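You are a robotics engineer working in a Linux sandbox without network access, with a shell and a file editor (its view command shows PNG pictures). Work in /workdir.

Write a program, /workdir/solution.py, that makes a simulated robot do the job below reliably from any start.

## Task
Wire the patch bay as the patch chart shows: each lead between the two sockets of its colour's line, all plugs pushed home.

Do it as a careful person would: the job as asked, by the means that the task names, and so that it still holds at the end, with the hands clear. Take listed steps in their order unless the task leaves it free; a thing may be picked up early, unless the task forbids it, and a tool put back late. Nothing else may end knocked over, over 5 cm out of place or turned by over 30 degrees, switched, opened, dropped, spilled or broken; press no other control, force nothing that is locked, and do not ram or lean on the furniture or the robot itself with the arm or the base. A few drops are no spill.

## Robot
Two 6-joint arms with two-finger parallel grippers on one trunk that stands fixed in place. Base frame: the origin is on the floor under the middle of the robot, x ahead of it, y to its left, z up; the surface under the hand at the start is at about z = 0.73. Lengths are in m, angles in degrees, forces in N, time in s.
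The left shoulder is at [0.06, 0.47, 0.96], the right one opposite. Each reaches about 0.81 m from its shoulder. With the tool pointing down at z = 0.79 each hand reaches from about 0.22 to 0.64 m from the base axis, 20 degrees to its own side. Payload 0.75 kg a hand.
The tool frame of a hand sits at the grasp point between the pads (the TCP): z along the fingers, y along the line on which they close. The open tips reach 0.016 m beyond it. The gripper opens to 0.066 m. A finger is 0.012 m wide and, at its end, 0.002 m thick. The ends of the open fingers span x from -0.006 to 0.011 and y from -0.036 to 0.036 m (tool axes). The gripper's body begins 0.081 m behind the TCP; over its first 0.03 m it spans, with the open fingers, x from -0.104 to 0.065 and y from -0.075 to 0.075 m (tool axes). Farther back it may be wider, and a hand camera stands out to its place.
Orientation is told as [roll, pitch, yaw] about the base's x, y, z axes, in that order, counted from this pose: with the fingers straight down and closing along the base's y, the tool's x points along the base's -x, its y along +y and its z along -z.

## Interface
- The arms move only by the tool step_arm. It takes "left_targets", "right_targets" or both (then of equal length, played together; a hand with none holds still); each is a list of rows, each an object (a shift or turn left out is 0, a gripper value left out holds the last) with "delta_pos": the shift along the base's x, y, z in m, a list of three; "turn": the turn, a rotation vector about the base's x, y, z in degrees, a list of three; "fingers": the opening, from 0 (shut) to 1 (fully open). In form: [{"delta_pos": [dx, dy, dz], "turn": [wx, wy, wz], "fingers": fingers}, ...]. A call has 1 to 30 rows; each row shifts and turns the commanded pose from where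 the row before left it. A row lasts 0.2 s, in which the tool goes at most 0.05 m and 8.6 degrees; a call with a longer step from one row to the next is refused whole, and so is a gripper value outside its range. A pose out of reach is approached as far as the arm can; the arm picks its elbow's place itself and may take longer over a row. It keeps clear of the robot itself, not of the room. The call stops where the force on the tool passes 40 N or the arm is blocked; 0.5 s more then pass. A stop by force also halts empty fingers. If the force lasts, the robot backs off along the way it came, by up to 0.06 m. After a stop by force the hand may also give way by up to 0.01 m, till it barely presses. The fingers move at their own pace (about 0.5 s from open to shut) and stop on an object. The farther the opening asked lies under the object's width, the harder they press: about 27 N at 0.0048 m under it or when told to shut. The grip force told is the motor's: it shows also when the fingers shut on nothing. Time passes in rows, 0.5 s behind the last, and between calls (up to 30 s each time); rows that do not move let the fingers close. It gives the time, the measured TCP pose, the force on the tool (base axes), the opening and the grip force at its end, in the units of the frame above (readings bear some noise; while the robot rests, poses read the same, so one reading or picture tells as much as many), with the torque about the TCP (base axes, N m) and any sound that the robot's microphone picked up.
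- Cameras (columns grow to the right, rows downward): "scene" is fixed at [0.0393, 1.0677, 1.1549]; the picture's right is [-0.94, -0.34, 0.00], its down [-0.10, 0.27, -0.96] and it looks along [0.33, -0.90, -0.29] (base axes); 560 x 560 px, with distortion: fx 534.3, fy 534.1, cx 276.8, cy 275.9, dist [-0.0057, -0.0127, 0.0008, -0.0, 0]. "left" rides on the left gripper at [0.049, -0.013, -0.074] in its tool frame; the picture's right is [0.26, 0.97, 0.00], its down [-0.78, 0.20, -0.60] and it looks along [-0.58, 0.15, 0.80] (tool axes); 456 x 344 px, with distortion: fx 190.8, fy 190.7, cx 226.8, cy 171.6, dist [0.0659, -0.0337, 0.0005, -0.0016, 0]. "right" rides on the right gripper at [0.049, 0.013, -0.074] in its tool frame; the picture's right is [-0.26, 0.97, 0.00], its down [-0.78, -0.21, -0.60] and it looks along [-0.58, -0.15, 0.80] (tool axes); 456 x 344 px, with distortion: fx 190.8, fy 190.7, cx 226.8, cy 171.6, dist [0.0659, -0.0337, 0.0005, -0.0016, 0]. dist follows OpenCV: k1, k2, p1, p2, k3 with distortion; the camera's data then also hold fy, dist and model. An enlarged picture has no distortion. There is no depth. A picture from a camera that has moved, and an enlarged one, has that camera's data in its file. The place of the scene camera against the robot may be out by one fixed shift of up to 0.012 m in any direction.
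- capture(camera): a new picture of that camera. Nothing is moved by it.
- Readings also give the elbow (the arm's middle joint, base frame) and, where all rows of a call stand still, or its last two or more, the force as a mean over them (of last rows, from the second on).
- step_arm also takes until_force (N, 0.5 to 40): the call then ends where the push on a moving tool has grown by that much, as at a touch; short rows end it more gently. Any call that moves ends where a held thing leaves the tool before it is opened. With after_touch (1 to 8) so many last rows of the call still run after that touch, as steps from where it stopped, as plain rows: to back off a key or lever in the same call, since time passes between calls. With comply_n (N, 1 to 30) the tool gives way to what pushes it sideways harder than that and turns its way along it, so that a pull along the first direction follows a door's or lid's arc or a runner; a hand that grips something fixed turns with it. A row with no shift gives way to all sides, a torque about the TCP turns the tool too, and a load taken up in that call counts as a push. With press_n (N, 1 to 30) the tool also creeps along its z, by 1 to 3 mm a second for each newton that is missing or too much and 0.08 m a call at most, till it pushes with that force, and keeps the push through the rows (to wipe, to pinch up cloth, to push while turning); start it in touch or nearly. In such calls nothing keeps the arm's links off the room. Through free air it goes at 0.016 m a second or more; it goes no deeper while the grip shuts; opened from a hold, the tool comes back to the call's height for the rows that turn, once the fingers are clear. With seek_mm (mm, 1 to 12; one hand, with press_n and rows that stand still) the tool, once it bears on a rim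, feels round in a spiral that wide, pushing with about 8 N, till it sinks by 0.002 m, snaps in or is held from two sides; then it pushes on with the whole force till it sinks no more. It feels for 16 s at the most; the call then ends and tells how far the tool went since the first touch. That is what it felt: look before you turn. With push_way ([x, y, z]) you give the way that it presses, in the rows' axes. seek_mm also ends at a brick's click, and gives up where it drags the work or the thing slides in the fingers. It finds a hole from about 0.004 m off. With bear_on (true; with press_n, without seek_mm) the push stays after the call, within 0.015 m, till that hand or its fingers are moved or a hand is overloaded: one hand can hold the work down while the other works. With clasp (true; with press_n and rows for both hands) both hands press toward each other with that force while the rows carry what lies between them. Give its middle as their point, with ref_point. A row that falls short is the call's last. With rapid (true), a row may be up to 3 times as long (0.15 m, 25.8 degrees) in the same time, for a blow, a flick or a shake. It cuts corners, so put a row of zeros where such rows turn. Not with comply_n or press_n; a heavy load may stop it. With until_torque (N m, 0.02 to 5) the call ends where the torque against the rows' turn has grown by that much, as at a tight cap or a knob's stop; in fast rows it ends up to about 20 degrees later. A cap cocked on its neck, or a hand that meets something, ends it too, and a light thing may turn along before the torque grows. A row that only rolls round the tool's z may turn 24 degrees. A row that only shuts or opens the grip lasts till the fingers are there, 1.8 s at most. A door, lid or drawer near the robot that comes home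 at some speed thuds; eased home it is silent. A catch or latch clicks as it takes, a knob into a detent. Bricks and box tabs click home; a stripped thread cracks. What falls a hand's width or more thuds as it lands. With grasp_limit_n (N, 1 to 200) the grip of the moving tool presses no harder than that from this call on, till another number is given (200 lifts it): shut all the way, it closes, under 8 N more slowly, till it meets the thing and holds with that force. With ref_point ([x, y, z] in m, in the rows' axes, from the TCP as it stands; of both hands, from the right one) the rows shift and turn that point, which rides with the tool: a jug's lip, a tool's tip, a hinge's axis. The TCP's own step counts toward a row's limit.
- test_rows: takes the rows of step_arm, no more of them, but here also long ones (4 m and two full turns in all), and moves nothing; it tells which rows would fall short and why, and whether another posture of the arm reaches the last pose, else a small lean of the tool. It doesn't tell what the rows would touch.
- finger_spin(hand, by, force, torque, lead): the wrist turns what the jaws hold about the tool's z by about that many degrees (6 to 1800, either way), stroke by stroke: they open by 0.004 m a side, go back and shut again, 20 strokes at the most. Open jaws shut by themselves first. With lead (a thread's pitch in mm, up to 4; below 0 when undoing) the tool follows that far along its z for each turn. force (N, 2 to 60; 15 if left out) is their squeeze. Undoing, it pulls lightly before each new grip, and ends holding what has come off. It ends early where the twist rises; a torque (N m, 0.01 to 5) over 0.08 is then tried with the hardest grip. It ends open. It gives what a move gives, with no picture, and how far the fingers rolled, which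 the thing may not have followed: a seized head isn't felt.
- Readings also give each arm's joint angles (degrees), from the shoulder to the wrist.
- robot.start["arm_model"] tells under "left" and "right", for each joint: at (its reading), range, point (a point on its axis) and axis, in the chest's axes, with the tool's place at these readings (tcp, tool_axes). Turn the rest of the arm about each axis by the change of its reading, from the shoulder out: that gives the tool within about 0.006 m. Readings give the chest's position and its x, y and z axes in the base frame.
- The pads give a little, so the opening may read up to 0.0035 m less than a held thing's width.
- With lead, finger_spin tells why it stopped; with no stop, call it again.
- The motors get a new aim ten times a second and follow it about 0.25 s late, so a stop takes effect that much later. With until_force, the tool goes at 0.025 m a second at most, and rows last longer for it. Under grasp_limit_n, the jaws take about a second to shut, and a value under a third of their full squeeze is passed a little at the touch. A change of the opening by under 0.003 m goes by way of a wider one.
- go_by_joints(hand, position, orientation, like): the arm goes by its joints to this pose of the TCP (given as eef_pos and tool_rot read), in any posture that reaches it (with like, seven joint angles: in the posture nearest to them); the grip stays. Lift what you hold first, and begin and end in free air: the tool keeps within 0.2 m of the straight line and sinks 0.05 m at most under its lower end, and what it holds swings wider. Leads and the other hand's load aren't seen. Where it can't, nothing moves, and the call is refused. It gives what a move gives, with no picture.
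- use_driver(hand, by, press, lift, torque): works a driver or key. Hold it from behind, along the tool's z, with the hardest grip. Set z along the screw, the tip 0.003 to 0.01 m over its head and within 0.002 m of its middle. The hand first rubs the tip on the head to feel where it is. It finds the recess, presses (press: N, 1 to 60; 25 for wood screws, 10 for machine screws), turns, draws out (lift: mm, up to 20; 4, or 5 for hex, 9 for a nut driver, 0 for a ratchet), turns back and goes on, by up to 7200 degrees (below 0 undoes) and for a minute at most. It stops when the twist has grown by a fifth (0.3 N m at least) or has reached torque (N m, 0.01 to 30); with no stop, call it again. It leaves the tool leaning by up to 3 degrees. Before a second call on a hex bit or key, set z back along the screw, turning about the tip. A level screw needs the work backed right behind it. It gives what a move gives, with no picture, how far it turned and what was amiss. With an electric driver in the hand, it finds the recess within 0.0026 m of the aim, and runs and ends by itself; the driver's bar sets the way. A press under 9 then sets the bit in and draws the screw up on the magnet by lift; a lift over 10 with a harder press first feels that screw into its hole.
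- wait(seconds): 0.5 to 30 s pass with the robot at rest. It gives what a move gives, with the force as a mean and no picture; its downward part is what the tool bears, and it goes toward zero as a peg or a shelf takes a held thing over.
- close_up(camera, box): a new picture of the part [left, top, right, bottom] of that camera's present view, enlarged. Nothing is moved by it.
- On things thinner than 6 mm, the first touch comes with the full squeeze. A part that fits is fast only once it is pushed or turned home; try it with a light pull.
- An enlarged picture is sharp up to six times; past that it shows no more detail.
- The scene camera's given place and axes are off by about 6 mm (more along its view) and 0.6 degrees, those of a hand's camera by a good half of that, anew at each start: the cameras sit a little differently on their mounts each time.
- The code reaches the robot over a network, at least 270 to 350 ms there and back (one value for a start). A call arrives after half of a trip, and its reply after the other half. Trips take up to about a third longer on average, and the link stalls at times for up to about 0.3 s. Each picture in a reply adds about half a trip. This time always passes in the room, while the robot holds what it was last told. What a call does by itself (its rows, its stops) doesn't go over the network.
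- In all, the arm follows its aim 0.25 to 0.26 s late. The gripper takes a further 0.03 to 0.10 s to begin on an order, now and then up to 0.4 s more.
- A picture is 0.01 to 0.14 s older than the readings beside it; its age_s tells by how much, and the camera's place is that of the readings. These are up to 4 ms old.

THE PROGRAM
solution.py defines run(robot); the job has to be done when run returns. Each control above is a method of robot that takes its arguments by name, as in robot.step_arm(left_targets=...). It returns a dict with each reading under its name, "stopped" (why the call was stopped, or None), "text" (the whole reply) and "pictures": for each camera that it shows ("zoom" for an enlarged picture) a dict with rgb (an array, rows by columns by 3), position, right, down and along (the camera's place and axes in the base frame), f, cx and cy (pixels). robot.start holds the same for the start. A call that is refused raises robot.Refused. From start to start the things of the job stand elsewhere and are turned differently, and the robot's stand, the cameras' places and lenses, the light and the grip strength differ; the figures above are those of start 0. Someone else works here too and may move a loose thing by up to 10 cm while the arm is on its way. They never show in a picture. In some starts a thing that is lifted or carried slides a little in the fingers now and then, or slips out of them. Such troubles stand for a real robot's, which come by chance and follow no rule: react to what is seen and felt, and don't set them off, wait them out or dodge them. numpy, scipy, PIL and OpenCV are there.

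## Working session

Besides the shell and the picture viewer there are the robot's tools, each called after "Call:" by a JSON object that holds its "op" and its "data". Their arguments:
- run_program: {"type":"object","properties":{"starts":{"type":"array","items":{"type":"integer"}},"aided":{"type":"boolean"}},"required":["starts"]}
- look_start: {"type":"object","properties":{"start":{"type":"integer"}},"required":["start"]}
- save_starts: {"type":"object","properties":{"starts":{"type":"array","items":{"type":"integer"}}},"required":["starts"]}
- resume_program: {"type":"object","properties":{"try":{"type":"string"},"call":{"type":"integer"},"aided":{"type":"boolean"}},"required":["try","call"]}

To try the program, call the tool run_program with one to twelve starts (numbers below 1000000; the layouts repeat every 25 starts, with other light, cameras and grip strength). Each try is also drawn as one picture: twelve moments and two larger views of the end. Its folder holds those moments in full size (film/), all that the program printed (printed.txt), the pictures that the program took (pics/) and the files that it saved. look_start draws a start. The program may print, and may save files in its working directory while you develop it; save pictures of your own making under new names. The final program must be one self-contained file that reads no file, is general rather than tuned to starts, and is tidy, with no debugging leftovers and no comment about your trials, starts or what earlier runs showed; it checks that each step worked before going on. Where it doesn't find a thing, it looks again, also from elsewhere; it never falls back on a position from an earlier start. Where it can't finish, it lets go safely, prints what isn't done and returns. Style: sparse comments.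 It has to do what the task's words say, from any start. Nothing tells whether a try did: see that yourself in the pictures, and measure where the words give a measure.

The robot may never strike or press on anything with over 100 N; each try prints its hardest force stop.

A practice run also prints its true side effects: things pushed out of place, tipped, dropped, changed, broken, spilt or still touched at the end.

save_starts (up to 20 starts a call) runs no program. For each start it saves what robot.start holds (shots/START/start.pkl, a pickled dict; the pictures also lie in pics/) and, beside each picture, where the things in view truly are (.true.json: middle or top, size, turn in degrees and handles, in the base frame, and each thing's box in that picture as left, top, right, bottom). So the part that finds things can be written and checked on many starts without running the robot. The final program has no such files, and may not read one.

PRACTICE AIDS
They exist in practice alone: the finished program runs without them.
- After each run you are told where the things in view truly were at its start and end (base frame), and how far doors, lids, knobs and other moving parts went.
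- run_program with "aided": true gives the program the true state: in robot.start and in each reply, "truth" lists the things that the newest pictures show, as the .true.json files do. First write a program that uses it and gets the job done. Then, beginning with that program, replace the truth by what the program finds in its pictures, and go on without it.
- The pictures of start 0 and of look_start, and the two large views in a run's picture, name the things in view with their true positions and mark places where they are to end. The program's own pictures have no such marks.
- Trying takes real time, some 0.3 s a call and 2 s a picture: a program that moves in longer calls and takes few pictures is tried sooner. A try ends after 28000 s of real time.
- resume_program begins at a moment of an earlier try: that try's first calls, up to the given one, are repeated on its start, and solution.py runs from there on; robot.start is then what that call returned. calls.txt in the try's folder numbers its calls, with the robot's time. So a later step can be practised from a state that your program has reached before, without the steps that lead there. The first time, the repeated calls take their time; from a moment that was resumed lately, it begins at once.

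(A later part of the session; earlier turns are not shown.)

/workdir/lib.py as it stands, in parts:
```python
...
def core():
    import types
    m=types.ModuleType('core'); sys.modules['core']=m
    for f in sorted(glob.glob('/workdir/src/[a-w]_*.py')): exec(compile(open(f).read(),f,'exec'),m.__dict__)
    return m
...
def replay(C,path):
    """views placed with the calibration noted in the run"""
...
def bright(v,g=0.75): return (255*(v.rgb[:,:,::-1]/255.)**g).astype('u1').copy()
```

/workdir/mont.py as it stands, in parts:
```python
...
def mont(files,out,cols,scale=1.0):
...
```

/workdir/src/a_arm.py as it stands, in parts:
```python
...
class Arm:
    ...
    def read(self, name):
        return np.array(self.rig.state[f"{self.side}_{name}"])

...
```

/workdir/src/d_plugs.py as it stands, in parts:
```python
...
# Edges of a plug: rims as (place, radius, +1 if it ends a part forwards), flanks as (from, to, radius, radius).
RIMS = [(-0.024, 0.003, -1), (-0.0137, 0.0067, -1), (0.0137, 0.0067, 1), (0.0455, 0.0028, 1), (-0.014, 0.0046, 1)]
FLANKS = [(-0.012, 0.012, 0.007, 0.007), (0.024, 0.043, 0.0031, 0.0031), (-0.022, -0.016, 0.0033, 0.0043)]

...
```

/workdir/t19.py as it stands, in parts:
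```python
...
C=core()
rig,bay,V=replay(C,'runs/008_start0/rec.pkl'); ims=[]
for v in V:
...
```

```bash
cd /workdir && cat src/e_room.py src/f_chart.py src/g_job.py
```

```text
# ---------------------------------------------------------------- free space

FINGERTIP = np.array([0.003, 0, 0.016])


def hand_balls(opening):
    """Balls (x, y, z, radius in the tool frame) that stand for the hand and wrist."""
    w = opening / 2
    pairs = [(0.003, w + 0.002, 0.008, 0.006), (0.002, w + 0.005, -0.01, 0.010), (0, w + 0.011, -0.035, 0.016),
             (0, w + 0.016, -0.06, 0.022), (0, 0.055, -0.1, 0.028), (0, 0.02, -0.1, 0.028)]
    singles = [(0.052, 0, -0.075, 0.024), (-0.08, 0, -0.125, 0.032), (-0.04, 0, -0.14, 0.025),
               (0, 0, -0.145, 0.036), (0, 0, -0.2, 0.042)]
    return np.array(singles + [(x, s * y, z, r) for x, y, z, r in pairs for s in (1, -1)])


def box_gap(points, low, high):
    out = np.maximum(np.subtract(low, points), points - high)
    return np.linalg.norm(np.maximum(out, 0), axis=-1) + np.minimum(out.max(-1), 0)


def rod_gap(points, a, b):
    t = np.clip((points - a) @ (b - a) / ((b - a) @ (b - a)), 0, 1)
    return np.linalg.norm(points - a - t[..., None] * (b - a), axis=-1)


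class Room:
    """What the hands must keep clear of, apart from the table top."""

    def __init__(self, rig, bay):
        self.rig, self.bay = rig, bay
        self.chart = None
        self.filled = {}

    def gap(self, points):
        """Distances to the bay, its plugs, the chart, the wall with what hangs on it, and the robot's stand."""
        local = apply(inv(self.bay.pose), points)
        x, y = self.bay.place[:2]
        gaps = [box_gap(local, [-0.004, -0.15, -1], [0.15, 0.15, 0.057]),
                box_gap(points, [x + 0.095, -1, 0.92], [2, y - 0.07, 2]),
                box_gap(points, [x + 0.095, -1, 1.04], [2, 1, 2]),
                box_gap(points, [-1, -1, 0.775], [0.172, 1, 0.835]),
                x + 0.21 - points[..., 0]]
        gaps += [rod_gap(points, arm.shoulder, arm.shoulder - 0.1 * Z) - 0.09 for arm in self.rig.arms]
        gaps += [rod_gap(local, SOCKETS[k], SOCKETS[k] - 0.045 * X) - RADIUS for k in self.filled]
        if self.chart is not None:
            gaps.append(box_gap(apply(inv(self.chart), points), [0, -0.215, -0.3], [0.3, 0.215, 0.11]))
        return np.min(gaps, axis=0)

    def clearance(self, T, opening):
        balls = hand_balls(opening)
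        return (self.gap(apply(T, balls[:, :3])) - balls[:, 3]).min()

    def route(self, arm, goal, opening, held=None):
        """Poses that lead to the goal through free air."""
        start, balls = arm.tool, hand_balls(opening)
        if held is not None:
            balls = np.r_[balls, np.c_[held.at(np.array([TAIL, 0.015, TIP])), [0.005] * 3]]

        def room(T):
            points = apply(T, balls[:, :3])
            return (np.minimum(self.gap(points), points[:, 2] - TABLE - 0.02) - balls[:, 3]).min()

        def drawn_back(T, height, back):
            x, y, z = T[:3, 3]
            return pose(T[:3, :3], [max(min(x, self.bay.place[0] - back), 0.29), y, max(z, height)])

        wanted, best = min(0.02, room(start) - 0.003, room(goal) - 0.003), (-1, None)
        for height, back in [(None, 0), (0.8, -1), (0.8, 0.11), (0.84, 0.11), (0.84, 0.16), (0.88, 0.13), (0.93, 0.13)]:
            way = [goal] if height is None else [drawn_back(T, height, back) for T in (start, goal)] + [goal]
            if all(arm.margin(T) > 0 for T in way[:-1]):
                least = min(room(arm.true(q)) for q in arm.plan(way, 0.02, 10))
                if least >= wanted:
                    return way
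                best = max(best, (least, way), key=lambda b: b[0])
        if best[0] < min(wanted, 0.005) - 0.005:
            raise Trouble(f"the {arm.side} hand finds no free way")
        return best[1]


# ---------------------------------------------------------------- the chart

DOTS = SOCKETS * [1, 0.048 / 0.033, 0.057 / 0.040]


def read_chart(view):
    """The chart's pose and, for each colour, its lower and upper socket; None if it does not show well."""
    for grid in find_grids(view):
        rays = view.rays(grid)
        _, turn, shift = cv2.solvePnP(DOTS, rays[:, :2] / rays[:, 2:], np.eye(3), None, flags=cv2.SOLVEPNP_SQPNP)
        board = view.pose @ pose(rot(turn), shift[:, 0])
        warp = cv2.findHomography(DOTS[:, 1:], rays[:, :2] / rays[:, 2:])[0]

        def colours(points):
            flat = np.c_[points[:, 1:], np.ones(len(points))] @ warp.T
            return sample(view.rgb.astype(np.float32) + 3, pixels(view.lens, flat * np.sign(flat[:, 2:])))

        fits = {}
        for lower, upper in itertools.product(range(8), range(8, 16)):
            line = np.linspace(DOTS[lower], DOTS[upper], 41)[7:-7]
            aside = 0.005 * unit(np.cross(X, line[-1] - line[0]))
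            ink, paper = colours(line), np.maximum(colours(line + aside), colours(line - aside))
            tint = np.log(ink[:, ::2] / ink[:, 1:2]) - np.median(np.log(paper[:, ::2] / paper[:, 1:2]), 0)
            strong = np.linalg.norm(tint, axis=1) > 0.25
            nearest = np.argmax(tint @ unit(np.array(list(TINTS.values())) + 1e-9)[:-1].T, 1)
            for k, name in enumerate(TINTS):
                fits[name, lower, upper] = np.mean(strong & (nearest == k))
            outline = np.maximum(*(np.min([colours(line + s * t * aside).mean(1) for t in (0.3, 0.45, 0.6)], 0)
                                   for s in (1, -1)))
            fits["white", lower, upper] = np.mean(~strong & (ink.mean(1) > 1.06 * outline))
        lines = {}
        for name in TINTS:
            (second, _), (first, ends) = sorted((fit, key[1:]) for key, fit in fits.items() if key[0] == name)[-2:]
            if first > 0.55 and first > second + 0.15:
                lines[name] = ends
        if len(set(itertools.chain(*lines.values()))) == 2 * len(TINTS):
            return board, lines
    return None


# ---------------------------------------------------------------- the job

GAPE = 0.030


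def sighting(arm, R, target, distance):
    """The tool's pose, turned as R, that has the target in the free part of its camera's view."""
    eye = arm.eye()
    return pose(R, target - R @ apply(eye, distance * np.array([0, -0.42, 0.91])))


def grasp_pose(plug, pitch, roll, along=0.0):
    """The tool's pose for gripping a lying plug, with the lowest corner of the fingertips on the table."""
    R = aimed(heading(plug.axis), pitch, roll)
    corners = np.array([[x, y, 0] for x in (-0.006, 0.006) for y in (-RADIUS, RADIUS)])
    height = plug.centre[2] - TABLE + (corners @ R[2]).min()
    return pose(R, plug.at(along) - R @ FINGERTIP - R[:, 2] * height / R[2, 2])


class Job:
    def __init__(self, robot):
        self.rig = Rig(robot)
        self.arms = self.rig.arms
        self.bay = Bay(self.rig)
        self.room = Room(self.rig, self.bay)
        self.known = {}

    def travel(self, arm, goal, held=None, fingers=None, **options):
        opening = max(float(arm.read("opening")), fingers or 0)
        return arm.move(*self.room.route(arm, goal, opening, held), fingers=fingers, **options)

    def rest(self, arm):
        return pose(aimed(0, 20), [0.3, 0.34 * arm.sign, 0.97])

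    def find_bay(self, arm):
        for yaw, pitch, y in ((0, 48, 0.05), (-12, 44, 0.05), (12, 50, 0.05), (0, 54, 0.0), (0, 40, 0.1),
                              (-20, 50, 0.15), (20, 45, 0.0)):
            arm.move(pose(aimed(yaw * arm.sign, pitch), [0.3, y * arm.sign, 0.92]), fingers=OPEN)
            note('find')
            if self.bay.recognise(self.rig.look(arm)):
                return
        raise Trouble("the patch bay was not found")

    def calibrate(self, arm):
        s = arm.sign
        for yaw, pitch, roll, distance, y in ((0, 50, 0, 0.19, 0.03), (20, 45, 0, 0.18, 0.08), (0, 45, 22, 0.18, 0.09),
                                              (0, 68, 0, 0.18, 0.05), (0, 45, -25, 0.18, 0.03),
                                              (-35, 50, 0, 0.2, 0.0), (-55, 35, 0, 0.22, 0.03),
                                              (-20, 25, 0, 0.19, 0.05), (0, 22, -15, 0.19, 0.03)):
            target = apply(self.bay.pose, [0, y * s, 0])
            T = sighting(arm, aimed(yaw * s, pitch, roll * s), target, distance)
            log('cal', yaw, pitch, roll, round(arm.margin(T), 1), round(self.room.clearance(T, OPEN), 3))
            if arm.margin(T) > 0 and self.room.clearance(T, OPEN) > 0.02:
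                self.travel(arm, T)
                note('cal')
                view = self.rig.look(arm, apply(self.bay.pose, [[0, y * s + d, 0] for d in (-0.09, 0.09)]))
                seen = self.bay.learn(view)
                log('  seen', seen is not None and len(view.empty), self.bay.place)

    def study_chart(self):
        arm = self.arms[0]
        for yaw, pitch, y in ((0, 66, 0.38), (0, 58, 0.38), (12, 66, 0.38), (-12, 62, 0.4), (0, 74, 0.34)):
            self.travel(arm, pose(aimed(yaw, pitch), [0.33, self.bay.place[1] + y, 0.98]))
            note('chart')
            whole = self.rig.look(arm)
            for grid in find_grids(whole):
                corners = whole.pose[:3, 3] + whole.rays(grid) @ whole.pose[:3, :3].T
                found = read_chart(self.rig.look(arm, corners, 16))
                if found:
                    self.room.chart, self.lines = found
                    return
        raise Trouble("the patch chart could not be read")

    def on_table(self, view, plug):
        """Whether the line of sight to this plug is free of the bay and the chart."""
        line = np.linspace(plug.centre, view.pose[:3, 3], 30)
        return self.room.gap(line).min() > 0

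    def scan(self, arm):
        for pitch in (-14, 10, 33):
            self.travel(arm, pose(aimed(0, pitch), [0.33, 0.2 * arm.sign, 0.93]), fingers=OPEN)
            note('scan')
            view = self.rig.look(arm)
            for colour in TINTS:
                found = [p for p in find_plugs(view, colour) if p.score > 0.55 and self.on_table(view, p)]
                self.known[colour] = distinct(self.known.get(colour, []) + found, 0.025)

    def insertion_pose(self, held, socket, roll, gap):
        """The tool's pose that has the held plug's tip this far before the socket."""
        across = unit(np.cross(np.cross(held.axis, Y), held.axis))
        in_tool = pose(np.c_[held.axis, across, np.cross(held.axis, across)], held.at(TIP))
        return self.bay.pose @ pose(rot(X * roll * DEG), SOCKETS[socket] - gap * X) @ inv(in_tool)
```

```bash
cd /workdir && cat src/dev_rec.py src/x_exp1.py t25.py mont.py
```

```text
# ---------------------------------------------------------------- development recorder
import pickle as _pickle, time as _time, traceback as _tb
np.set_printoptions(precision=4,suppress=True,linewidth=200)
_LOG=None; _REC=None
def log(*a):
    global _LOG
    if _LOG is None: _LOG=open('log.txt','w')
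    print(f'[{_REC.n} t={_REC.t}]',*a,file=_LOG,flush=True)
def note(tag,**kw): _REC.note(tag,**kw)
class Recorder:
    def __init__(self, robot, name='rec.pkl'):
        global _REC
        _REC=self; self.t=0
        self._r=robot; self.start=robot.start; self.Refused=robot.Refused; self.n=0
        self.f=open(name,'wb'); self._put('start',{},robot.start); self.t0=_time.time()
    def _put(self,name,args,r):
        r=dict(r)
        if 'pictures' in r:
            r['pictures']={k:{**{a:b for a,b in p.items() if a!='rgb'},'png':cv2.imencode('.png',p['rgb'])[1].tobytes()} for k,p in r['pictures'].items()}
        _pickle.dump((name,args,r),self.f); self.f.flush()
    def note(self,tag,**kw):
        _pickle.dump(('note',tag,kw),self.f); self.f.flush()
    def __getattr__(self,name):
        def f(**kw):
            r=getattr(self._r,name)(**kw); self.n+=1; self.t=r.get('time',self.t)
            self._put(name,kw,r)
            extra=[l for l in r['text'].split('\n') if l and not l.startswith(('left_','right_','chest','time','taken','truth')) and 'allow' not in l and 'of its own' not in l and not l.startswith(('stops so far','stopped in'))]
            if extra or r['stopped']: log('  ',name,r['stopped'],extra)
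            return r
        return f
def in_hand(job,arm,guess,view):
    def make(p):
        p=np.atleast_2d(p); ang=np.arctan2(guess.axis[2],-guess.axis[0])+p[:,2]
        a=np.c_[-np.cos(ang),0*ang,np.sin(ang)]
        return np.c_[guess.centre[0]+p[:,0],0*ang,guess.centre[2]+p[:,1]],a
    def score(p):
        c,a=make(p)
        return plug_score(view,guess.colour,apply(view.tool,c),a@view.tool[:3,:3].T)-0.01*((p/[0.004,0.0015,3*DEG])**2).sum(1)
    b,s=climb(score,[0,0,0],[0.002,0.001,2*DEG]); c,a=make(b)
    log('in hand',b[:2]*1000,b[2]/DEG,s)
    return Plug(guess.colour,c[0],a[0],s)
def show(job,arm,tag,held=None,sock=None):
    o=[tag,'F',arm.read('force'),'Tq',arm.read('wrist_torque'),'open',arm.read('opening'),arm.read('finger_force')]
    if held is not None:
        B=inv(job.bay.pose)@arm.tool; o+=['tip',(apply(B,held.at(TIP))-SOCKETS[sock])*1000,'ax',(B[:3,:3]@held.axis)[1:]/DEG]
    log(*o)
def run(robot):
    robot=Recorder(robot)
    try: run2(robot)
    except Exception: log(_tb.format_exc()); raise
def run2(robot):
    job=Job(robot); rig=job.rig; L,R=job.arms
    for a in job.arms: a.move(job.rest(a))
    for a in (R,L):
        job.find_bay(a); job.calibrate(a); job.scan(a)
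        if a is L: job.study_chart(); log(job.lines,job.room.chart)
        job.travel(a,job.rest(a))
    note('calibrated',errors=[a.errors for a in job.arms],place=job.bay.place,white=[a.white for a in job.arms])
    for c,ps in job.known.items():
        for p in ps: log(c,p.centre,round(heading(p.axis)),round(p.score,2))
    count=0
    for colour in ('red','white','purple','green','blue','orange'):
        sock=job.lines[colour][0]; best=None
        for p in job.known[colour][:2]:
            for arm in job.arms:
                for roll in (0,-10,10,-20,20):
                    G=grasp_pose(p,22,roll); H=shifted(G,0.05*Z)
                    held=Plug(colour,apply(inv(G),p.centre),G[:3,:3].T@p.axis,1)
                    if min(arm.margin(G),arm.margin(H))<3 or min(job.room.clearance(T,GAPE) for T in (G,H))<0.008: continue
                    for r2 in (0,-10,10,-20,20):
                        I=job.insertion_pose(held,sock,r2,-0.032)
                        if arm.margin(I)>4:
                            cost=abs(roll)+abs(r2)-min(arm.margin(I),15)-500*min(job.room.clearance(H,GAPE),0.04)
                            if best is None or cost<best[0]: best=(cost,p,arm,roll,r2)
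        if best is None: log(colour,'no direct way'); continue
        _,p,arm,roll,r2=best; log('=====',colour,arm.side,roll,r2)
        for k in range(2):
            job.travel(arm,shifted(grasp_pose(p,22,roll),0.05*Z),fingers=GAPE)
            note('hover',colour=colour); v=rig.look(arm,p.at(np.array([-0.05,0.065])),20)
            f=find_plugs(v,colour,p.centre[:2]-0.04,p.centre[:2]+0.04)
            if not f: break
            q=min(f,key=lambda q:np.linalg.norm(q.centre-p.centre)); log('hover',(q.centre-p.centre)*1000,heading(q.axis)-heading(p.axis),q.score); p=q
        if not f: log('lost'); job.travel(arm,job.rest(arm)); continue
        G=grasp_pose(p,22,roll)
        arm.move(shifted(G,0.008*Z),step=0.02); log('above',(arm.tool-G)[:3,3]*1000); show(job,arm,'above')
        note('low',colour=colour); rig.look(arm,p.at(np.array([-0.03,0.05])),20)
        arm.move(shifted(G,-0.002*Z),step=0.005); log('down',(arm.tool-G)[:3,3]*1000); show(job,arm,'down')
        note('down',colour=colour); rig.look(arm,p.at(np.array([-0.03,0.05])),20)
        arm.grip(0); log('shut',(arm.tool-G)[:3,3]*1000); show(job,arm,'shut')
        T=arm.tool; held=Plug(colour,apply(inv(T),p.centre),T[:3,:3].T@p.axis,1); log('held',held.centre*1000,held.axis)
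        note('shut',colour=colour,held=vars(held)); rig.look(arm,p.at(np.array([-0.03,0.05])),10)
        arm.move(shifted(G,0.05*Z),step=0.02); show(job,arm,'lifted')
        note('lifted',colour=colour,held=vars(held)); v=rig.look(arm,apply(arm.tool,held.at(np.array([-0.03,0.05]))),10)
        if arm.read('opening')<0.008: log('empty'); arm.grip(OPEN); job.travel(arm,job.rest(arm)); continue
        in_hand(job,arm,held,v)
        held.centre[1]=0; held.axis[1]=0; held.axis=unit(held.axis)
        job.travel(arm,job.insertion_pose(held,sock,r2,0.03),held,step=0.025)
        for gap in (0.012,0.004):
            arm.move(job.insertion_pose(held,sock,r2,gap),step=0.01)
            note('standoff',colour=colour,held=vars(held),sock=sock); v=rig.look(arm,apply(arm.tool,held.at(np.array([-0.03,0.065]))),10)
            show(job,arm,'standoff',held,sock); in_hand(job,arm,held,v)
            job.bay.learn(v); log('sockets',getattr(v,'empty',None))
        rig.call('capture',camera='scene')
        way=job.bay.pose[:3,0]
        if count%2==0:
            arm.send([{}]*2,press_n=15,seek_mm=4,push_way=way.tolist()); show(job,arm,'seek',held,sock)
        else:
            for k in range(6):
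                r=arm.send([{'delta_pos':(way*0.004).tolist()}]*2); show(job,arm,f'push{k}',held,sock)
                if r['stopped'] or apply(inv(job.bay.pose)@arm.tool,held.at(TIP))[0]<0.008*k-0.015: break
        count+=1
        note('pushed',colour=colour,held=vars(held),sock=sock); rig.look(arm,apply(arm.tool,held.at(np.array([-0.03,0.05]))),10)
        arm.send([{}]*3); show(job,arm,'rest',held,sock)
        if apply(inv(job.bay.pose)@arm.tool,held.at(TIP))[0]<0.026:
            arm.send([{}]*2,press_n=25,seek_mm=5,push_way=way.tolist()); show(job,arm,'seek2',held,sock)
            note('pushed2',colour=colour,held=vars(held),sock=sock); rig.look(arm,apply(arm.tool,held.at(np.array([-0.03,0.05]))),10)
        arm.grip(0.022); show(job,arm,'opened',held,sock)
        job.room.filled[sock]=colour
        arm.move(shifted(arm.tool,0.05*Z-0.02*way),step=0.015); show(job,arm,'away',held,sock)
        note('after',colour=colour,sock=sock); rig.look(arm,apply(job.bay.pose,SOCKETS[sock]+[[-0.06,0,0],[0,0,0.02]]),20)
        job.travel(arm,job.rest(arm))
        if count>=4: break
    rig.call('capture',camera='scene')
from lib import *
from mont import mont
C=core()
np.set_printoptions(precision=2)
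def wts(R,sp,sr):
    W=np.zeros((6,6)); W[:3,:3]=R@np.diag(np.array(sp)**-2.)@R.T; W[3:,3:]=R@np.diag((np.array(sr)*C.DEG)**-2.)@R.T; return W
S=[]
for s in (0,2,9,20):
    rig,bay,V=replay(C,f'runs/008_start{s}/rec.pkl')
    for v in V:
        if v.tag in('hover','low','down'):
            c=v.kw['colour']; at=v.pose[:3,3]+v.pose[:3,2]*(0.737-v.pose[2,3])/v.pose[2,2]
            f=C.find_plugs(v,c,at[:2]-0.025,at[:2]+0.025)
            if f and f[0].score>0.6 and abs(f[0].axis@v.tool[:3,1])<0.1: S.append((s,v,f[0]))
print(len(S))
W=wts(np.eye(3),[.003,.003,.0007],[2,2,5])
def show(out,sel):
    ims=[]
    for s,v,p in sel:
        q=C.fit_outline(v,p,p,W); pts,n=C.outline(q,v.pose[:3,3]); px=v.project(pts); im=cv2.resize(bright(v),None,fx=2,fy=2,interpolation=cv2.INTER_CUBIC)
        for a in px: cv2.circle(im,tuple((2*a+.5).round().astype(int).tolist()),1,(0,255,0),-1)
        c=(px.max(0)+px.min(0)).astype(int); ims.append(cv2.getRectSubPix(im,(300,520),tuple(map(float,c))))
    mont(ims,out,len(ims))
if __name__=='__main__':
  for it in range(5):
    # joint fit of the dimensions
    H=0;g=0;o=[]
    names=[('R',i,k) for i in range(5) for k in(0,1)]+[('F',i,k) for i in range(3) for k in(2,3)]
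    for s,v,p in S:
        q=C.fit_outline(v,p,p,W); eye=v.pose[:3,3]; pts,n=C.outline(q,eye); off,tr=C.edge_offsets(v,pts,n,0.0006 if it<2 else 0.0004); cols=[]
        for t,i,k in names:
            L=C.RIMS if t=='R' else C.FLANKS; old=L[i]; new=list(old); new[k]+=1e-4; L[i]=tuple(new); cols.append(((C.outline(q,eye)[0]-pts)*n).sum(1)/1e-4); L[i]=old
        D=np.array(cols).T; J=np.c_[n,np.cross(pts-q.centre,n)]; w=tr/(1+(off/0.0003)**2)/0.0004**2
        back=np.r_[p.centre-q.centre,np.cross(q.axis,p.axis)]
        A=J.T*w@J+W; B=J.T*w@D; H=H+D.T*w@D-B.T@np.linalg.solve(A,B); g=g+D.T@(w*off)-B.T@np.linalg.solve(A,J.T@(w*off)+W@back)
        o.append((q.score,(q.centre[2]-0.737)*1000,q.axis[2]/C.DEG))
    H=H+np.eye(len(g))/0.001**2; e=np.zeros(len(g)); e[2]=e[4]=1; H+=np.outer(e,e)*1e12
    d=np.linalg.solve(H,g)
    for (t,i,k),x in zip(names,d):
        L=C.RIMS if t=='R' else C.FLANKS; new=list(L[i]); new[k]+=x; L[i]=tuple(new)
    print(np.mean(o,0),np.std(o,0))
  print(np.array(C.RIMS)[:,:2]*1000,np.array(C.FLANKS)*1000)
  show('v/a.png',[x for x in S if x[1].tag=='low'][::3][:5])
import sys,cv2,numpy as np
def mont(files,out,cols,scale=1.0):
    ims=[cv2.imread(f) if isinstance(f,str) else f for f in files]
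    ims=[cv2.resize(i,None,fx=scale,fy=scale,interpolation=cv2.INTER_CUBIC if scale>1 else cv2.INTER_AREA) for i in ims]
    h=max(i.shape[0] for i in ims);w=max(i.shape[1] for i in ims)
    rows=(len(ims)+cols-1)//cols
    M=np.zeros((rows*h,cols*w,3),np.uint8)
    for k,i in enumerate(ims):
        M[k//cols*h:k//cols*h+i.shape[0],k%cols*w:k%cols*w+i.shape[1]]=i
    cv2.imwrite(out,M)
if __name__=='__main__':
    mont(sys.argv[4:],sys.argv[1],int(sys.argv[2]),float(sys.argv[3]))
```

```bash
cd /workdir && ls runs/008_start0 runs/008_start0/film runs/008_start0/pics | head -120; cat runs/008_start0/log.txt | cut -c1-260 | sed -n 25,140p
```

```text
runs/008_start0:
calls.txt
film
film.png
log.txt
pics
printed.txt
rec.pkl
solution.py

runs/008_start0/film:
00_0s.png
01_19s.png
02_39s.png
03_59s.png
04_80s.png
05_101s.png
06_116s.png
07_142s.png
08_170s.png
09_224s.png
10_257s.png
11_272s.png

runs/008_start0/pics:
000_left.json
000_left.png
000_right.json
000_right.png
000_scene.json
000_scene.png
005_right.json
005_right.png
007_zoom.json
007_zoom.png
009_zoom.json
009_zoom.png
012_zoom.json
012_zoom.png
014_zoom.json
014_zoom.png
016_zoom.json
016_zoom.png
019_zoom.json
019_zoom.png
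022_zoom.json
022_zoom.png
024_zoom.json
024_zoom.png
026_zoom.json
026_zoom.png
029_right.json
029_right.png
032_right.json
032_right.png
034_right.json
034_right.png
039_left.json
039_left.png
041_zoom.json
041_zoom.png
043_zoom.json
043_zoom.png
046_zoom.json
046_zoom.png
048_zoom.json
048_zoom.png
051_zoom.json
051_zoom.png
053_zoom.json
053_zoom.png
056_zoom.json
056_zoom.png
058_left.json
058_left.png
061_left.json
061_left.png
063_left.json
063_left.png
067_left.json
067_left.png
068_zoom.json
068_zoom.png
072_zoom.json
072_zoom.png
074_zoom.json
074_zoom.png
076_zoom.json
076_zoom.png
079_zoom.json
079_zoom.png
081_zoom.json
081_zoom.png
083_zoom.json
083_zoom.png
087_zoom.json
087_zoom.png
089_zoom.json
089_zoom.png
090_scene.json
090_scene.png
093_zoom.json
093_zoom.png
097_zoom.json
097_zoom.png
100_zoom.json
100_zoom.png
104_zoom.json
104_zoom.png
106_zoom.json
106_zoom.png
108_zoom.json
108_zoom.png
110_zoom.json
110_zoom.png
112_zoom.json
112_zoom.png
115_zoom.json
115_zoom.png
118_zoom.json
[37 t=58.7] cal 0 68 0 8.3 0.038
[39 t=61.4]   seen 10 [0.454  0.0676 0.7861 0.0029]
[39 t=61.4] cal 0 45 -25 -4.1 0.046
[39 t=61.4] cal -35 50 0 -19.6 0.04
[39 t=61.4] cal -55 35 0 12.8 0.049
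[41 t=66.6]   seen 11 [0.4543 0.0674 0.7859 0.0021]
[41 t=66.6] cal -20 25 0 29.4 0.038
[43 t=69.6]   seen 10 [0.4544 0.0674 0.7858 0.0018]
[43 t=69.6] cal 0 22 -15 23.7 0.033
[45 t=72.0]   seen 11 [0.4545 0.0675 0.7857 0.0011]
[54 t=91.5] {'red': (2, 8), 'orange': (7, 12), 'yellow': (0, 9), 'green': (4, 10), 'blue': (1, 11), 'purple': (5, 15), 'white': (3, 13)} [[ 0.8658 -0.0078  0.5003  0.5986]
 [ 0.0077  1.      0.0023  0.4541]
 [-0.5003  0.0019  0.8658  0.9042]
 [ 0.      0.      0.      1.    ]]
[55 t=96.6] red [0.413  0.2082 0.737 ] -95 0.89
[55 t=96.6] red [0.3693 0.2122 0.737 ] -95 0.87
[55 t=96.6] orange [0.273  0.2297 0.737 ] -104 0.69
[55 t=96.6] orange [0.315  0.2175 0.737 ] -104 0.66
[55 t=96.6] yellow [ 0.237  -0.1605  0.737 ] 91 0.86
[55 t=96.6] yellow [ 0.28   -0.1585  0.737 ] 92 0.75
[55 t=96.6] green [0.4618 0.305  0.737 ] -75 0.79
[55 t=96.6] green [0.42   0.2937 0.737 ] -75 0.75
[55 t=96.6] blue [ 0.3453 -0.1383  0.737 ] 79 0.89
[55 t=96.6] blue [ 0.3888 -0.1473  0.737 ] 81 0.83
[55 t=96.6] purple [ 0.505  -0.1663  0.737 ] 69 0.84
[55 t=96.6] purple [ 0.547  -0.1813  0.737 ] 73 0.81
[55 t=96.6] white [0.3593 0.0212 0.737 ] -94 0.79
[55 t=96.6] white [0.4028 0.0165 0.737 ] -95 0.78
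[55 t=96.6] ===== red left 0 0
[57 t=100.7] hover [-0.75 -0.25  0.  ] 0.4999999999999716 0.9029685
[59 t=102.6] hover [0. 0. 0.] 0.0 0.8983817
[60 t=105.0] above [-1.1606 -0.9247  8.0478]
[60 t=105.0] above F [-3.9  4.7  4.2] Tq [ 0.06  0.04 -0.02] open 0.0301 0.2
[62 t=106.6] down [ 0.1066 -1.7995 -0.5006]
[62 t=106.6] down F [-5.1  3.5  6.7] Tq [ 0.12  0.15 -0.09] open 0.03 0.2
[64 t=108.5] shut [-2.9912 -2.0255 -0.7089]
[64 t=108.5] shut F [-7.5  4.3  9.3] Tq [0.06 0.25 0.01] open 0.0121 26.8
[64 t=108.5] held [4.8745 2.8845 9.3263] [-0.9259  0.0058  0.3777]
[66 t=110.6] lifted F [-1.  -0.5 -4.9] Tq [-0.04 -0.03  0.06] open 0.0121 26.7
[67 t=110.6] in hand [-2.     1.375] 0.25 0.696171203719245
[70 t=117.0] standoff F [-6.3  6.9  2.8] Tq [0.08 0.02 0.09] open 0.012 26.4 tip [-10.5377  -0.184   -0.1903] ax [0.5296 0.2877]
[70 t=117.0] in hand [-1.  1.] 2.25 0.8259454366895888
[70 t=117.0] sockets None
[72 t=118.8] standoff F [-6.5  7.   2.9] Tq [-0.03 -0.02  0.06] open 0.012 27.2 tip [-3.8839 -2.0338 -0.8337] ax [ 0.1116 -0.104 ]
[72 t=118.8] in hand [-1.5  2. ] 1.2500000000000002 0.8252151793903775
[72 t=118.8] sockets None
[74 t=128.1]    step_arm stopped in row 2 (left hand): it sank and bears again, or is held from two sides; the commanded pose is now the measured one ['the left tool went since the first touch: [0.0098, 0.0019, -0.0036]', 'stopped in row 2 (left hand): it sank
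[74 t=128.1] seek F [ 1.5 -1.1  1.3] Tq [-0.05 -0.06  0.02] open 0.0121 27.0 tip [ 9.1518 -1.7879 -7.7847] ax [-0.7872 -2.6608]
[76 t=130.1] rest F [ 1.5 -1.9  1.4] Tq [ 0.11  0.12 -0.02] open 0.0121 26.9 tip [ 9.1596 -1.6109 -7.6782] ax [-0.6869 -2.6573]
[77 t=141.8]    step_arm stopped in row 2 (left hand): the force on the tool passed its limit at 40 N (the readings are from after the stop); the commanded pose is now the measured one ['the left tool went since the first touch: [0.0224, -0.0004, 0.0065]', 'he
[77 t=141.8] seek2 F [-0.4 -0.8  2.3] Tq [ 0.02 -0.6   0.25] open 0.0121 26.8 tip [30.8208 -1.6916 -3.833 ] ax [-0.6326 -6.4207]
[79 t=143.5]    step_arm None ['stops so far: 1, the hardest at 40 N']
[79 t=143.5] opened F [-0.1 -1.9  1. ] Tq [ 0.14 -0.05  0.09] open 0.0223 0.3 tip [30.5862 -3.3368 -3.9574] ax [-0.9065 -6.4183]
[80 t=145.2]    step_arm None ['stops so far: 1, the hardest at 40 N']
[80 t=145.2] away F [ 7.3 -8.  -4. ] Tq [-0.01 -0.06 -0.11] open 0.0223 0.2 tip [10.399  -4.3072 47.2223] ax [-1.129  -6.2733]
[82 t=148.4]    step_arm None ['stops so far: 1, the hardest at 40 N']
[82 t=148.4] ===== white left 10 0
[83 t=152.3]    step_arm None ['stops so far: 1, the hardest at 40 N']
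[84 t=152.3] hover [ 0. -2.  0.] 0.75 0.81677294
[85 t=154.1]    step_arm None ['stops so far: 1, the hardest at 40 N']
[86 t=154.1] hover [0.5 0.  0. ] 0.0 0.83434165
[87 t=156.3]    step_arm None ['stops so far: 1, the hardest at 40 N']
[87 t=156.3] above [-1.3601 -3.9849 10.6979]
[87 t=156.3] above F [-0.2 -0.9  3. ] Tq [0.05 0.06 0.02] open 0.0302 0.1
[89 t=158.2]    step_arm None ['stops so far: 1, the hardest at 40 N']
[89 t=158.2] down [-0.6186 -3.5298  2.8493]
[89 t=158.2] down F [-2.6  1.6  8. ] Tq [ 0.06 -0.03 -0.05] open 0.0302 0.6
[91 t=160.0]    step_arm None ['stops so far: 1, the hardest at 40 N']
[91 t=160.0] shut [-1.7504 -3.1819  1.2248]
[91 t=160.0] shut F [-2.8  3.1  7.9] Tq [ 0.18  0.16 -0.01] open 0.0123 26.5
[91 t=160.0] held [ 6.695   1.3646 12.1724] [-0.9239 -0.0008  0.3826]
[93 t=161.9]    step_arm None ['stops so far: 1, the hardest at 40 N']
[93 t=161.9] lifted F [-0.8 -0.8 -6. ] Tq [-0.08 -0.03 -0.03] open 0.0123 26.6
[94 t=161.9] in hand [-1.25  0.75] 1.5 0.5339670729637146
[95 t=166.2]    step_arm None ['stops so far: 1, the hardest at 40 N']
[96 t=167.4]    step_arm None ['stops so far: 1, the hardest at 40 N']
[97 t=167.4] standoff F [-5.8  7.6  2.8] Tq [ 0.12 -0.03  0.08] open 0.0123 27.1 tip [-11.0308   1.8868  -0.2028] ax [0.8085 0.4658]
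[97 t=167.4] in hand [-0.5   -0.625] 1.2500000000000002 0.7596584759818183
[97 t=167.4] sockets None
[98 t=169.1]    step_arm None ['stops so far: 1, the hardest at 40 N']
[99 t=169.1] standoff F [-6.7  7.2  2.8] Tq [ 0.13 -0.04  0.08] open 0.0123 27.0 tip [-5.92   -0.6684 -0.7891] ax [-0.374  -0.0563]
[99 t=169.1] in hand [-1.5  0.5] 0.5 0.726020118660397
[99 t=169.1] sockets None
[101 t=171.4]    step_arm None ['stops so far: 1, the hardest at 40 N']
[101 t=171.4] push0 F [-7.1  7.3  1.9] Tq [-0.07 -0.06  0.04] open 0.0123 27.0 tip [ 1.8453 -1.7918 -0.6632] ax [-0.4213 -0.0456]
[102 t=172.6]    step_arm None ['stops so far: 1, the hardest at 40 N']
[102 t=172.6] push1 F [-12.1  11.5   6.4] Tq [-0.06 -0.16  0.19] open 0.0123 26.9 tip [ 3.3147 -2.4683 -1.878 ] ax [-0.3997 -0.4706]
[103 t=173.8]    step_arm None ['stops so far: 1, the hardest at 40 N']
[103 t=173.8] push2 F [-10.4  10.1   2.5] Tq [0.01 0.05 0.11] open 0.0123 27.5 tip [ 9.9154 -1.6665 -5.9003] ax [-0.1116 -0.9971]
[104 t=175.1]    step_arm None ['stops so far: 1, the hardest at 40 N']
[104 t=175.1] push3 F [-19.   16.9   7.8] Tq [-0.12 -0.16  0.17] open 0.0123 26.9 tip [10.8746 -1.6917 -7.0814] ax [ 0.0528 -1.5208]
[105 t=176.3]    step_arm None ['stops so far: 1, the hardest at 40 N']
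[105 t=176.3] push4 F [-24.1  20.3  10.3] Tq [-0.16 -0.09  0.29] open 0.0124 27.2 tip [11.8036 -2.3496 -9.9525] ax [-0.116  -2.3529]
[107 t=178.2]    step_arm None ['stops so far: 1, the hardest at 40 N']
[107 t=178.2] rest F [-24.1  19.6   9.3] Tq [-0.17 -0.1   0.31] open 0.0124 27.2 tip [ 12.0939  -2.2975 -10.4227] ax [ 0.0288 -2.4526]
[108 t=196.8]    step_arm stopped in row 2 (left hand): the force on the tool passed its limit at 40 N (the readings are from after the stop); the commanded pose is now the measured one ['the left tool went since the first touch: [0.0208, 0.0013, 0.0086]', 'he
[108 t=196.8] seek2 F [ 1.6 -4.9  2.5] Tq [ 0.08 -0.61  0.43] open 0.0121 26.8 tip [31.8324 -2.4487 -3.8501] ax [-1.7799 -4.8097]
[110 t=198.5]    step_arm None ['stops so far: 2, the hardest at 40 N']
[110 t=198.5] opened F [ 3.9 -5.3 -0.8] Tq [0.1  0.03 0.11] open 0.0223 0.1 tip [31.6865 -4.2505 -3.0165] ax [-2.2246 -4.5138]
[111 t=200.1]    step_arm None ['stops so far: 2, the hardest at 40 N']
[111 t=200.1] away F [ 8.2 -9.4 -3.7] Tq [-0.02 -0.09 -0.03] open 0.0223 0.1 tip [10.3096 -3.9119 45.4067] ax [-2.4112 -4.895 ]
[113 t=203.6]    step_arm None ['stops so far: 2, the hardest at 40 N']
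[113 t=203.6] purple no direct way
[113 t=203.6] ===== green left 0 0
[114 t=207.5]    step_arm None ['stops so far: 2, the hardest at 40 N']
[115 t=207.5] hover [-0.75  1.75  0.  ] 0.0 0.7585012
[116 t=209.3]    step_arm None ['stops so far: 2, the hardest at 40 N']
[117 t=209.3] hover [ 1.   -1.25  0.  ] -1.5000000000000142 0.79245526
[118 t=211.5]    step_arm None ['stops so far: 2, the hardest at 40 N']
[118 t=211.5] above [ 0.8314 -1.6932  9.0871]
[118 t=211.5] above F [-6.   2.4  4.1] Tq [0.04 0.13 0.  ] open 0.0305 0.1
[120 t=213.4]    step_arm None ['stops so far: 2, the hardest at 40 N']
[120 t=213.4] down [-0.0543 -1.3164 -1.4513]
[120 t=213.4] down F [-6.6  1.2  6.3] Tq [ 0.01  0.17 -0.08] open 0.0308 0.3
[122 t=215.1]    step_arm None ['stops so far: 2, the hardest at 40 N']
[122 t=215.1] shut [-0.9573 -2.7174 -1.4861]
```

View /workdir/start0/pics/000_scene.png

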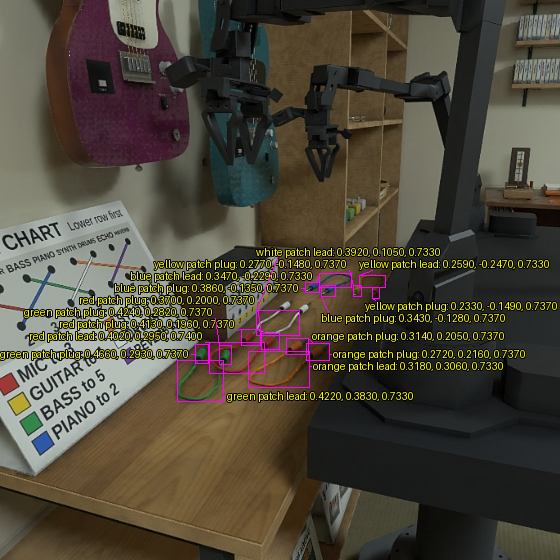

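View /workdir/v/a.png

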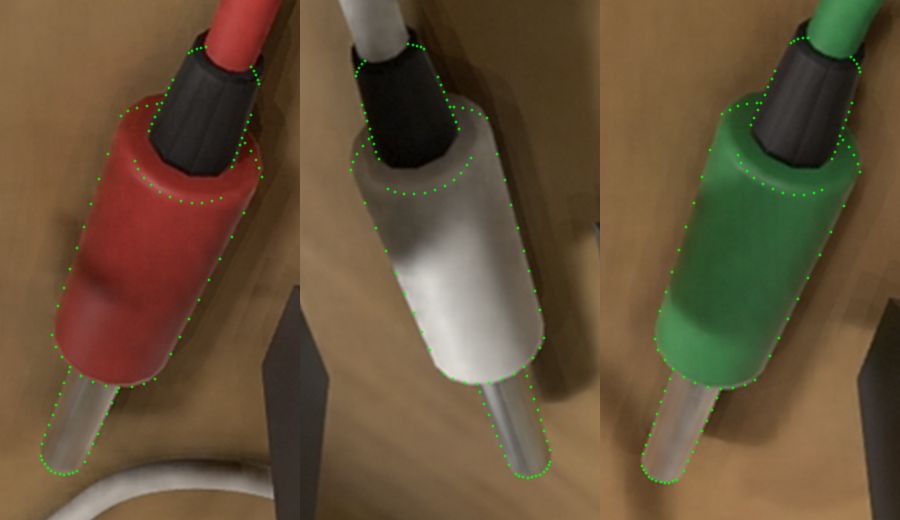

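```bash
cd /workdir && cat > t26.py <<'E'
from lib import *
from mont import mont
C=core()
rig,bay,V=replay(C,'runs/008_start0/rec.pkl')
S=[v for v in V if v.tag in('standoff','pushed','pushed2')]
for v in S: print(v.n,v.tag,v.kw['colour'],v.lens['f'],v.rgb.shape)
mont([bright(v) for v in S[:8]],'v/a.png',4,0.85)
E
python3 t26.py; cat t21.py t22.py
```

```text
70 standoff red 585.7 (347, 456, 3)
72 standoff red 585.7 (347, 456, 3)
75 pushed red 622.6 (347, 456, 3)
78 pushed2 red 622.6 (347, 456, 3)
97 standoff white 570.8 (347, 456, 3)
99 standoff white 570.8 (347, 456, 3)
106 pushed white 614.2 (347, 456, 3)
109 pushed2 white 614.2 (347, 456, 3)
128 standoff green 585.7 (347, 456, 3)
130 standoff green 585.7 (347, 456, 3)
133 pushed green 631.2 (347, 456, 3)
136 pushed2 green 631.2 (347, 456, 3)
from lib import *
C=core()
np.set_printoptions(precision=2)
D=[]
for path in sorted(glob.glob('runs/00[78]_*/rec.pkl')):
    log=load(path); rig=C.Rig(Fake(log[0][2])); n=0
    for name,args,r in log[1:]:
        if name!='step_arm': continue
        i=int('right_targets' in args); a=rig.arms[i]; rows=args[a.side+'_targets']; q0=a.q.copy()
        rig.state.update(r)
        for b in rig.arms: b.update()
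        if len(rows)<3 or 'turn' not in rows[-1] or r['stopped'] or a.fk(a.q)[2,3]<0.8: continue
        T=a.fk(a.q); w=rows[-1]; Tp=C.pose(C.rot(-np.array(w['turn'])*C.DEG)@T[:3,:3],T[:3,3]-w['delta_pos']); d=(a.q-a.refine(a.q,Tp,4))/C.DEG
        ax,pt,T=a.chain(a.q); Jp=np.cross(ax,T[:3,3]-pt)
        D.append((d,Jp,ax,a.read('force'),a.read('wrist_torque'),path,i))
pickle.dump(D,open('v/D.pkl','wb'))
S=[x for x in D if (np.abs(x[0][:3])>0.5).all()]; print(len(D),len(S))
for name in('ls','three','exact','damp.1','damp.3'):
    A=[];y=[];A2=[];y2=[]
    for d,Jp,ax,F,M,_,_ in S:
        if name=='ls': P=np.linalg.pinv(Jp); Q=np.linalg.pinv(ax)@(np.eye(6)-Jp@P)
        elif name=='three': P=np.c_[np.linalg.inv(Jp[:3]),np.zeros((3,3))]; Q=np.c_[np.zeros((3,3)),np.linalg.inv(ax[3:])]
        elif name=='exact': W=np.linalg.inv(np.c_[Jp,ax]); P,Q=W[:3],W[3:]
        else:
            J=np.c_[Jp,ax*0.02]; W=np.linalg.solve(J.T@J+(float(name[4:])*0.3)**2*np.eye(6),J.T); P,Q=W[:3],W[3:]*0.02
        A.append(np.c_[-P*np.tanh(d*5),-P[:,1:3]]); y.append(F); A2.append(-Q*np.tanh(d*5)); y2.append(M)
    A=np.concatenate(A);y=np.concatenate(y); k=np.linalg.lstsq(A,y,rcond=None)[0]; A2=np.concatenate(A2);y2=np.concatenate(y2); k2=np.linalg.lstsq(A2,y2,rcond=None)[0]
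    print(name,k,(y-A@k).std(),y.std(),'|',k2,(y2-A2@k2).std(),y2.std())
from lib import *
C=core()
np.set_printoptions(precision=2)
D=[]
def feed(rig,calls):
    cmd=[a.fk(a.q) for a in rig.arms]; last=[None,None]
    for args,r in calls:
        rig.state.update(r)
        for i,a in enumerate(rig.arms):
            q0=a.q.copy(); a.update(); rows=args.get(a.side+'_targets')
            if not rows: continue
            for w in rows: cmd[i]=C.pose(C.rot(np.array(w.get('turn',[0,0,0]))*C.DEG)@cmd[i][:3,:3],cmd[i][:3,3]+w.get('delta_pos',[0,0,0]))
            if r['stopped'] or 'press_n' in args: cmd[i]=a.fk(a.q); last[i]=None; continue
            qc=a.refine(a.q,cmd[i],5); ax,pt,T=a.chain(a.q); F=a.read('force'); M=a.read('wrist_torque')
            J=np.c_[np.cross(ax,T[:3,3]-pt),ax]; P=np.linalg.inv(J)[:3]
            now=(qc-a.q,-np.linalg.solve(P[:,:3],F))
            if last[i] is not None and np.abs(a.q-q0).max()<0.1 and T[2,3]>0.8: D.append(np.r_[now[0]-last[i][0],now[1]-last[i][1]])
            last[i]=now
for path in sorted(glob.glob('runs/00[7]_*/rec.pkl')):
    log=load(path); feed(C.Rig(Fake(log[0][2])),[(a,r) for n,a,r in log[1:] if n=='step_arm'])
D=np.array(D); print(len(D))
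W=np.full((300,1200,3),255,'u1')
for j in range(3):
    x,y=D[:,j],D[:,6+j]; print(j,'kp',(y@y)/(x@y),(x@y)/(x@x),np.corrcoef(x,y)[0,1])
    for a,b in zip(x,y): cv2.circle(W,(int(200+j*400+a/np.abs(x).max()*190),int(150-b/np.abs(y).max()*140)),1,(255,0,0),-1)
cv2.imwrite('v/a.png',W)
```

View /workdir/v/a.png

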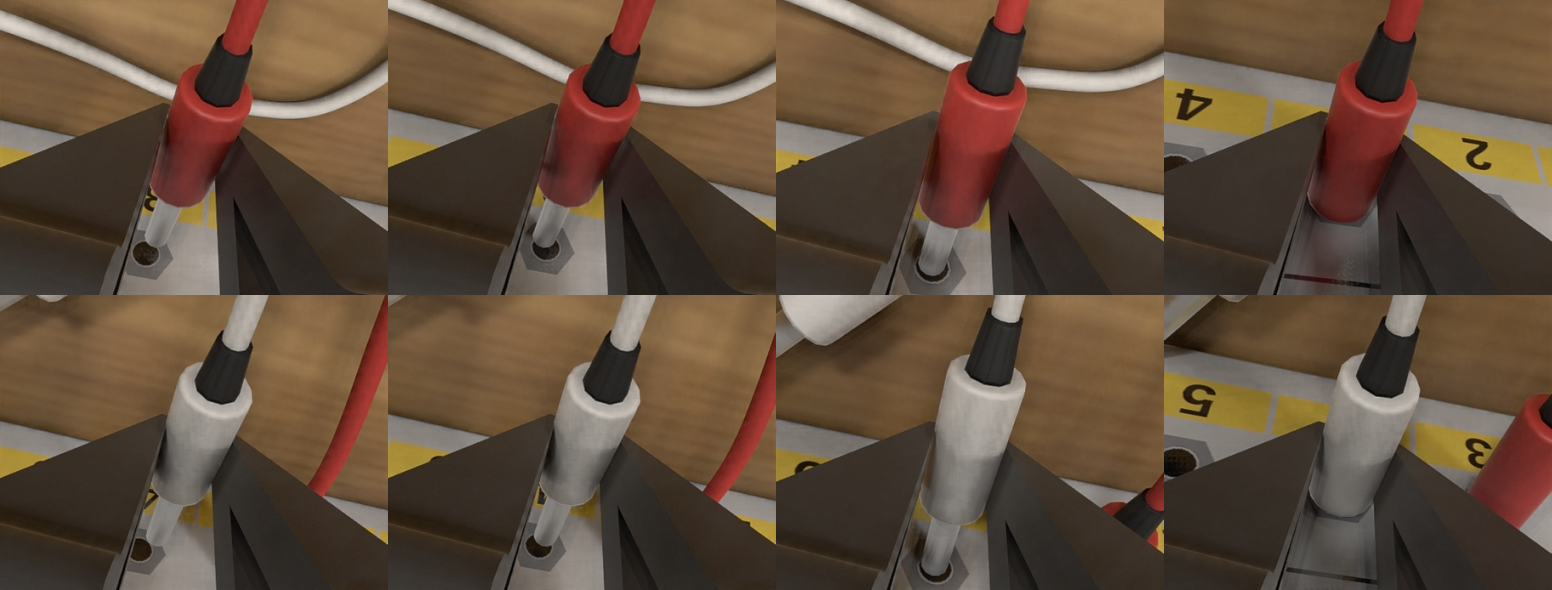

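```bash
cd /workdir && python3 t25.py
```

```text
18
[ 0.61 -0.21 -0.72] [0.09 0.14 1.4 ]
[ 0.71 -0.07 -0.56] [0.12 0.23 1.35]
[ 0.74 -0.03 -0.49] [0.13 0.29 1.19]
[ 0.73 -0.05 -0.33] [0.14 0.28 1.16]
[ 0.75 -0.02 -0.33] [0.13 0.3  1.11]
[[-23.97   3.35]
 [-13.46   7.44]
 [ 13.46   7.  ]
 [ 43.7    2.98]
 [-14.23   4.67]] [[-12.    12.     6.67   6.73]
 [ 24.    43.     3.15   3.11]
 [-22.   -16.     3.47   3.91]]
```

View /workdir/v/a.png

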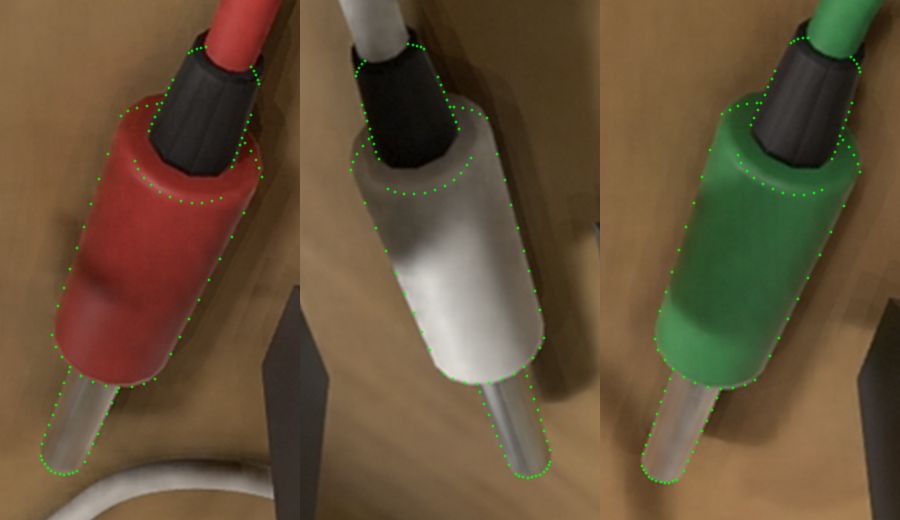

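```bash
cd /workdir && python3 - <<'E'
s=open('src/d_plugs.py').read()
s=s.replace("RIMS = [(-0.024, 0.003, -1), (-0.0137, 0.0067, -1), (0.0137, 0.0067, 1), (0.0455, 0.0028, 1), (-0.014, 0.0046, 1)]","RIMS = [(-0.025, 0.0033, -1), (-0.015, 0.0065, -1), (0.015, 0.0067, 1), (0.045, 0.003, 1), (-0.0155, 0.0045, 1)]")
s=s.replace("(-0.022, -0.016, 0.0033, 0.0043)]","(-0.023, -0.017, 0.0035, 0.0043)]")
open('src/d_plugs.py','w').write(s)
E
python3 t25.py
```

```text
18
[ 0.62 -0.41 -0.37] [0.14 0.25 1.15]
[ 0.7  -0.2  -0.32] [0.15 0.16 1.15]
[ 0.74 -0.03 -0.46] [0.14 0.2  1.06]
[ 0.76 -0.02 -0.21] [0.16 0.26 1.23]
[ 0.76 -0.06 -0.13] [0.16 0.27 1.19]
[[-24.27   3.21]
 [-14.52   6.67]
 [ 14.52   6.94]
 [ 44.18   3.04]
 [-14.78   5.27]] [[-12.    12.     6.69   6.72]
 [ 24.    43.     3.14   3.09]
 [-23.   -17.     3.22   3.88]]
```

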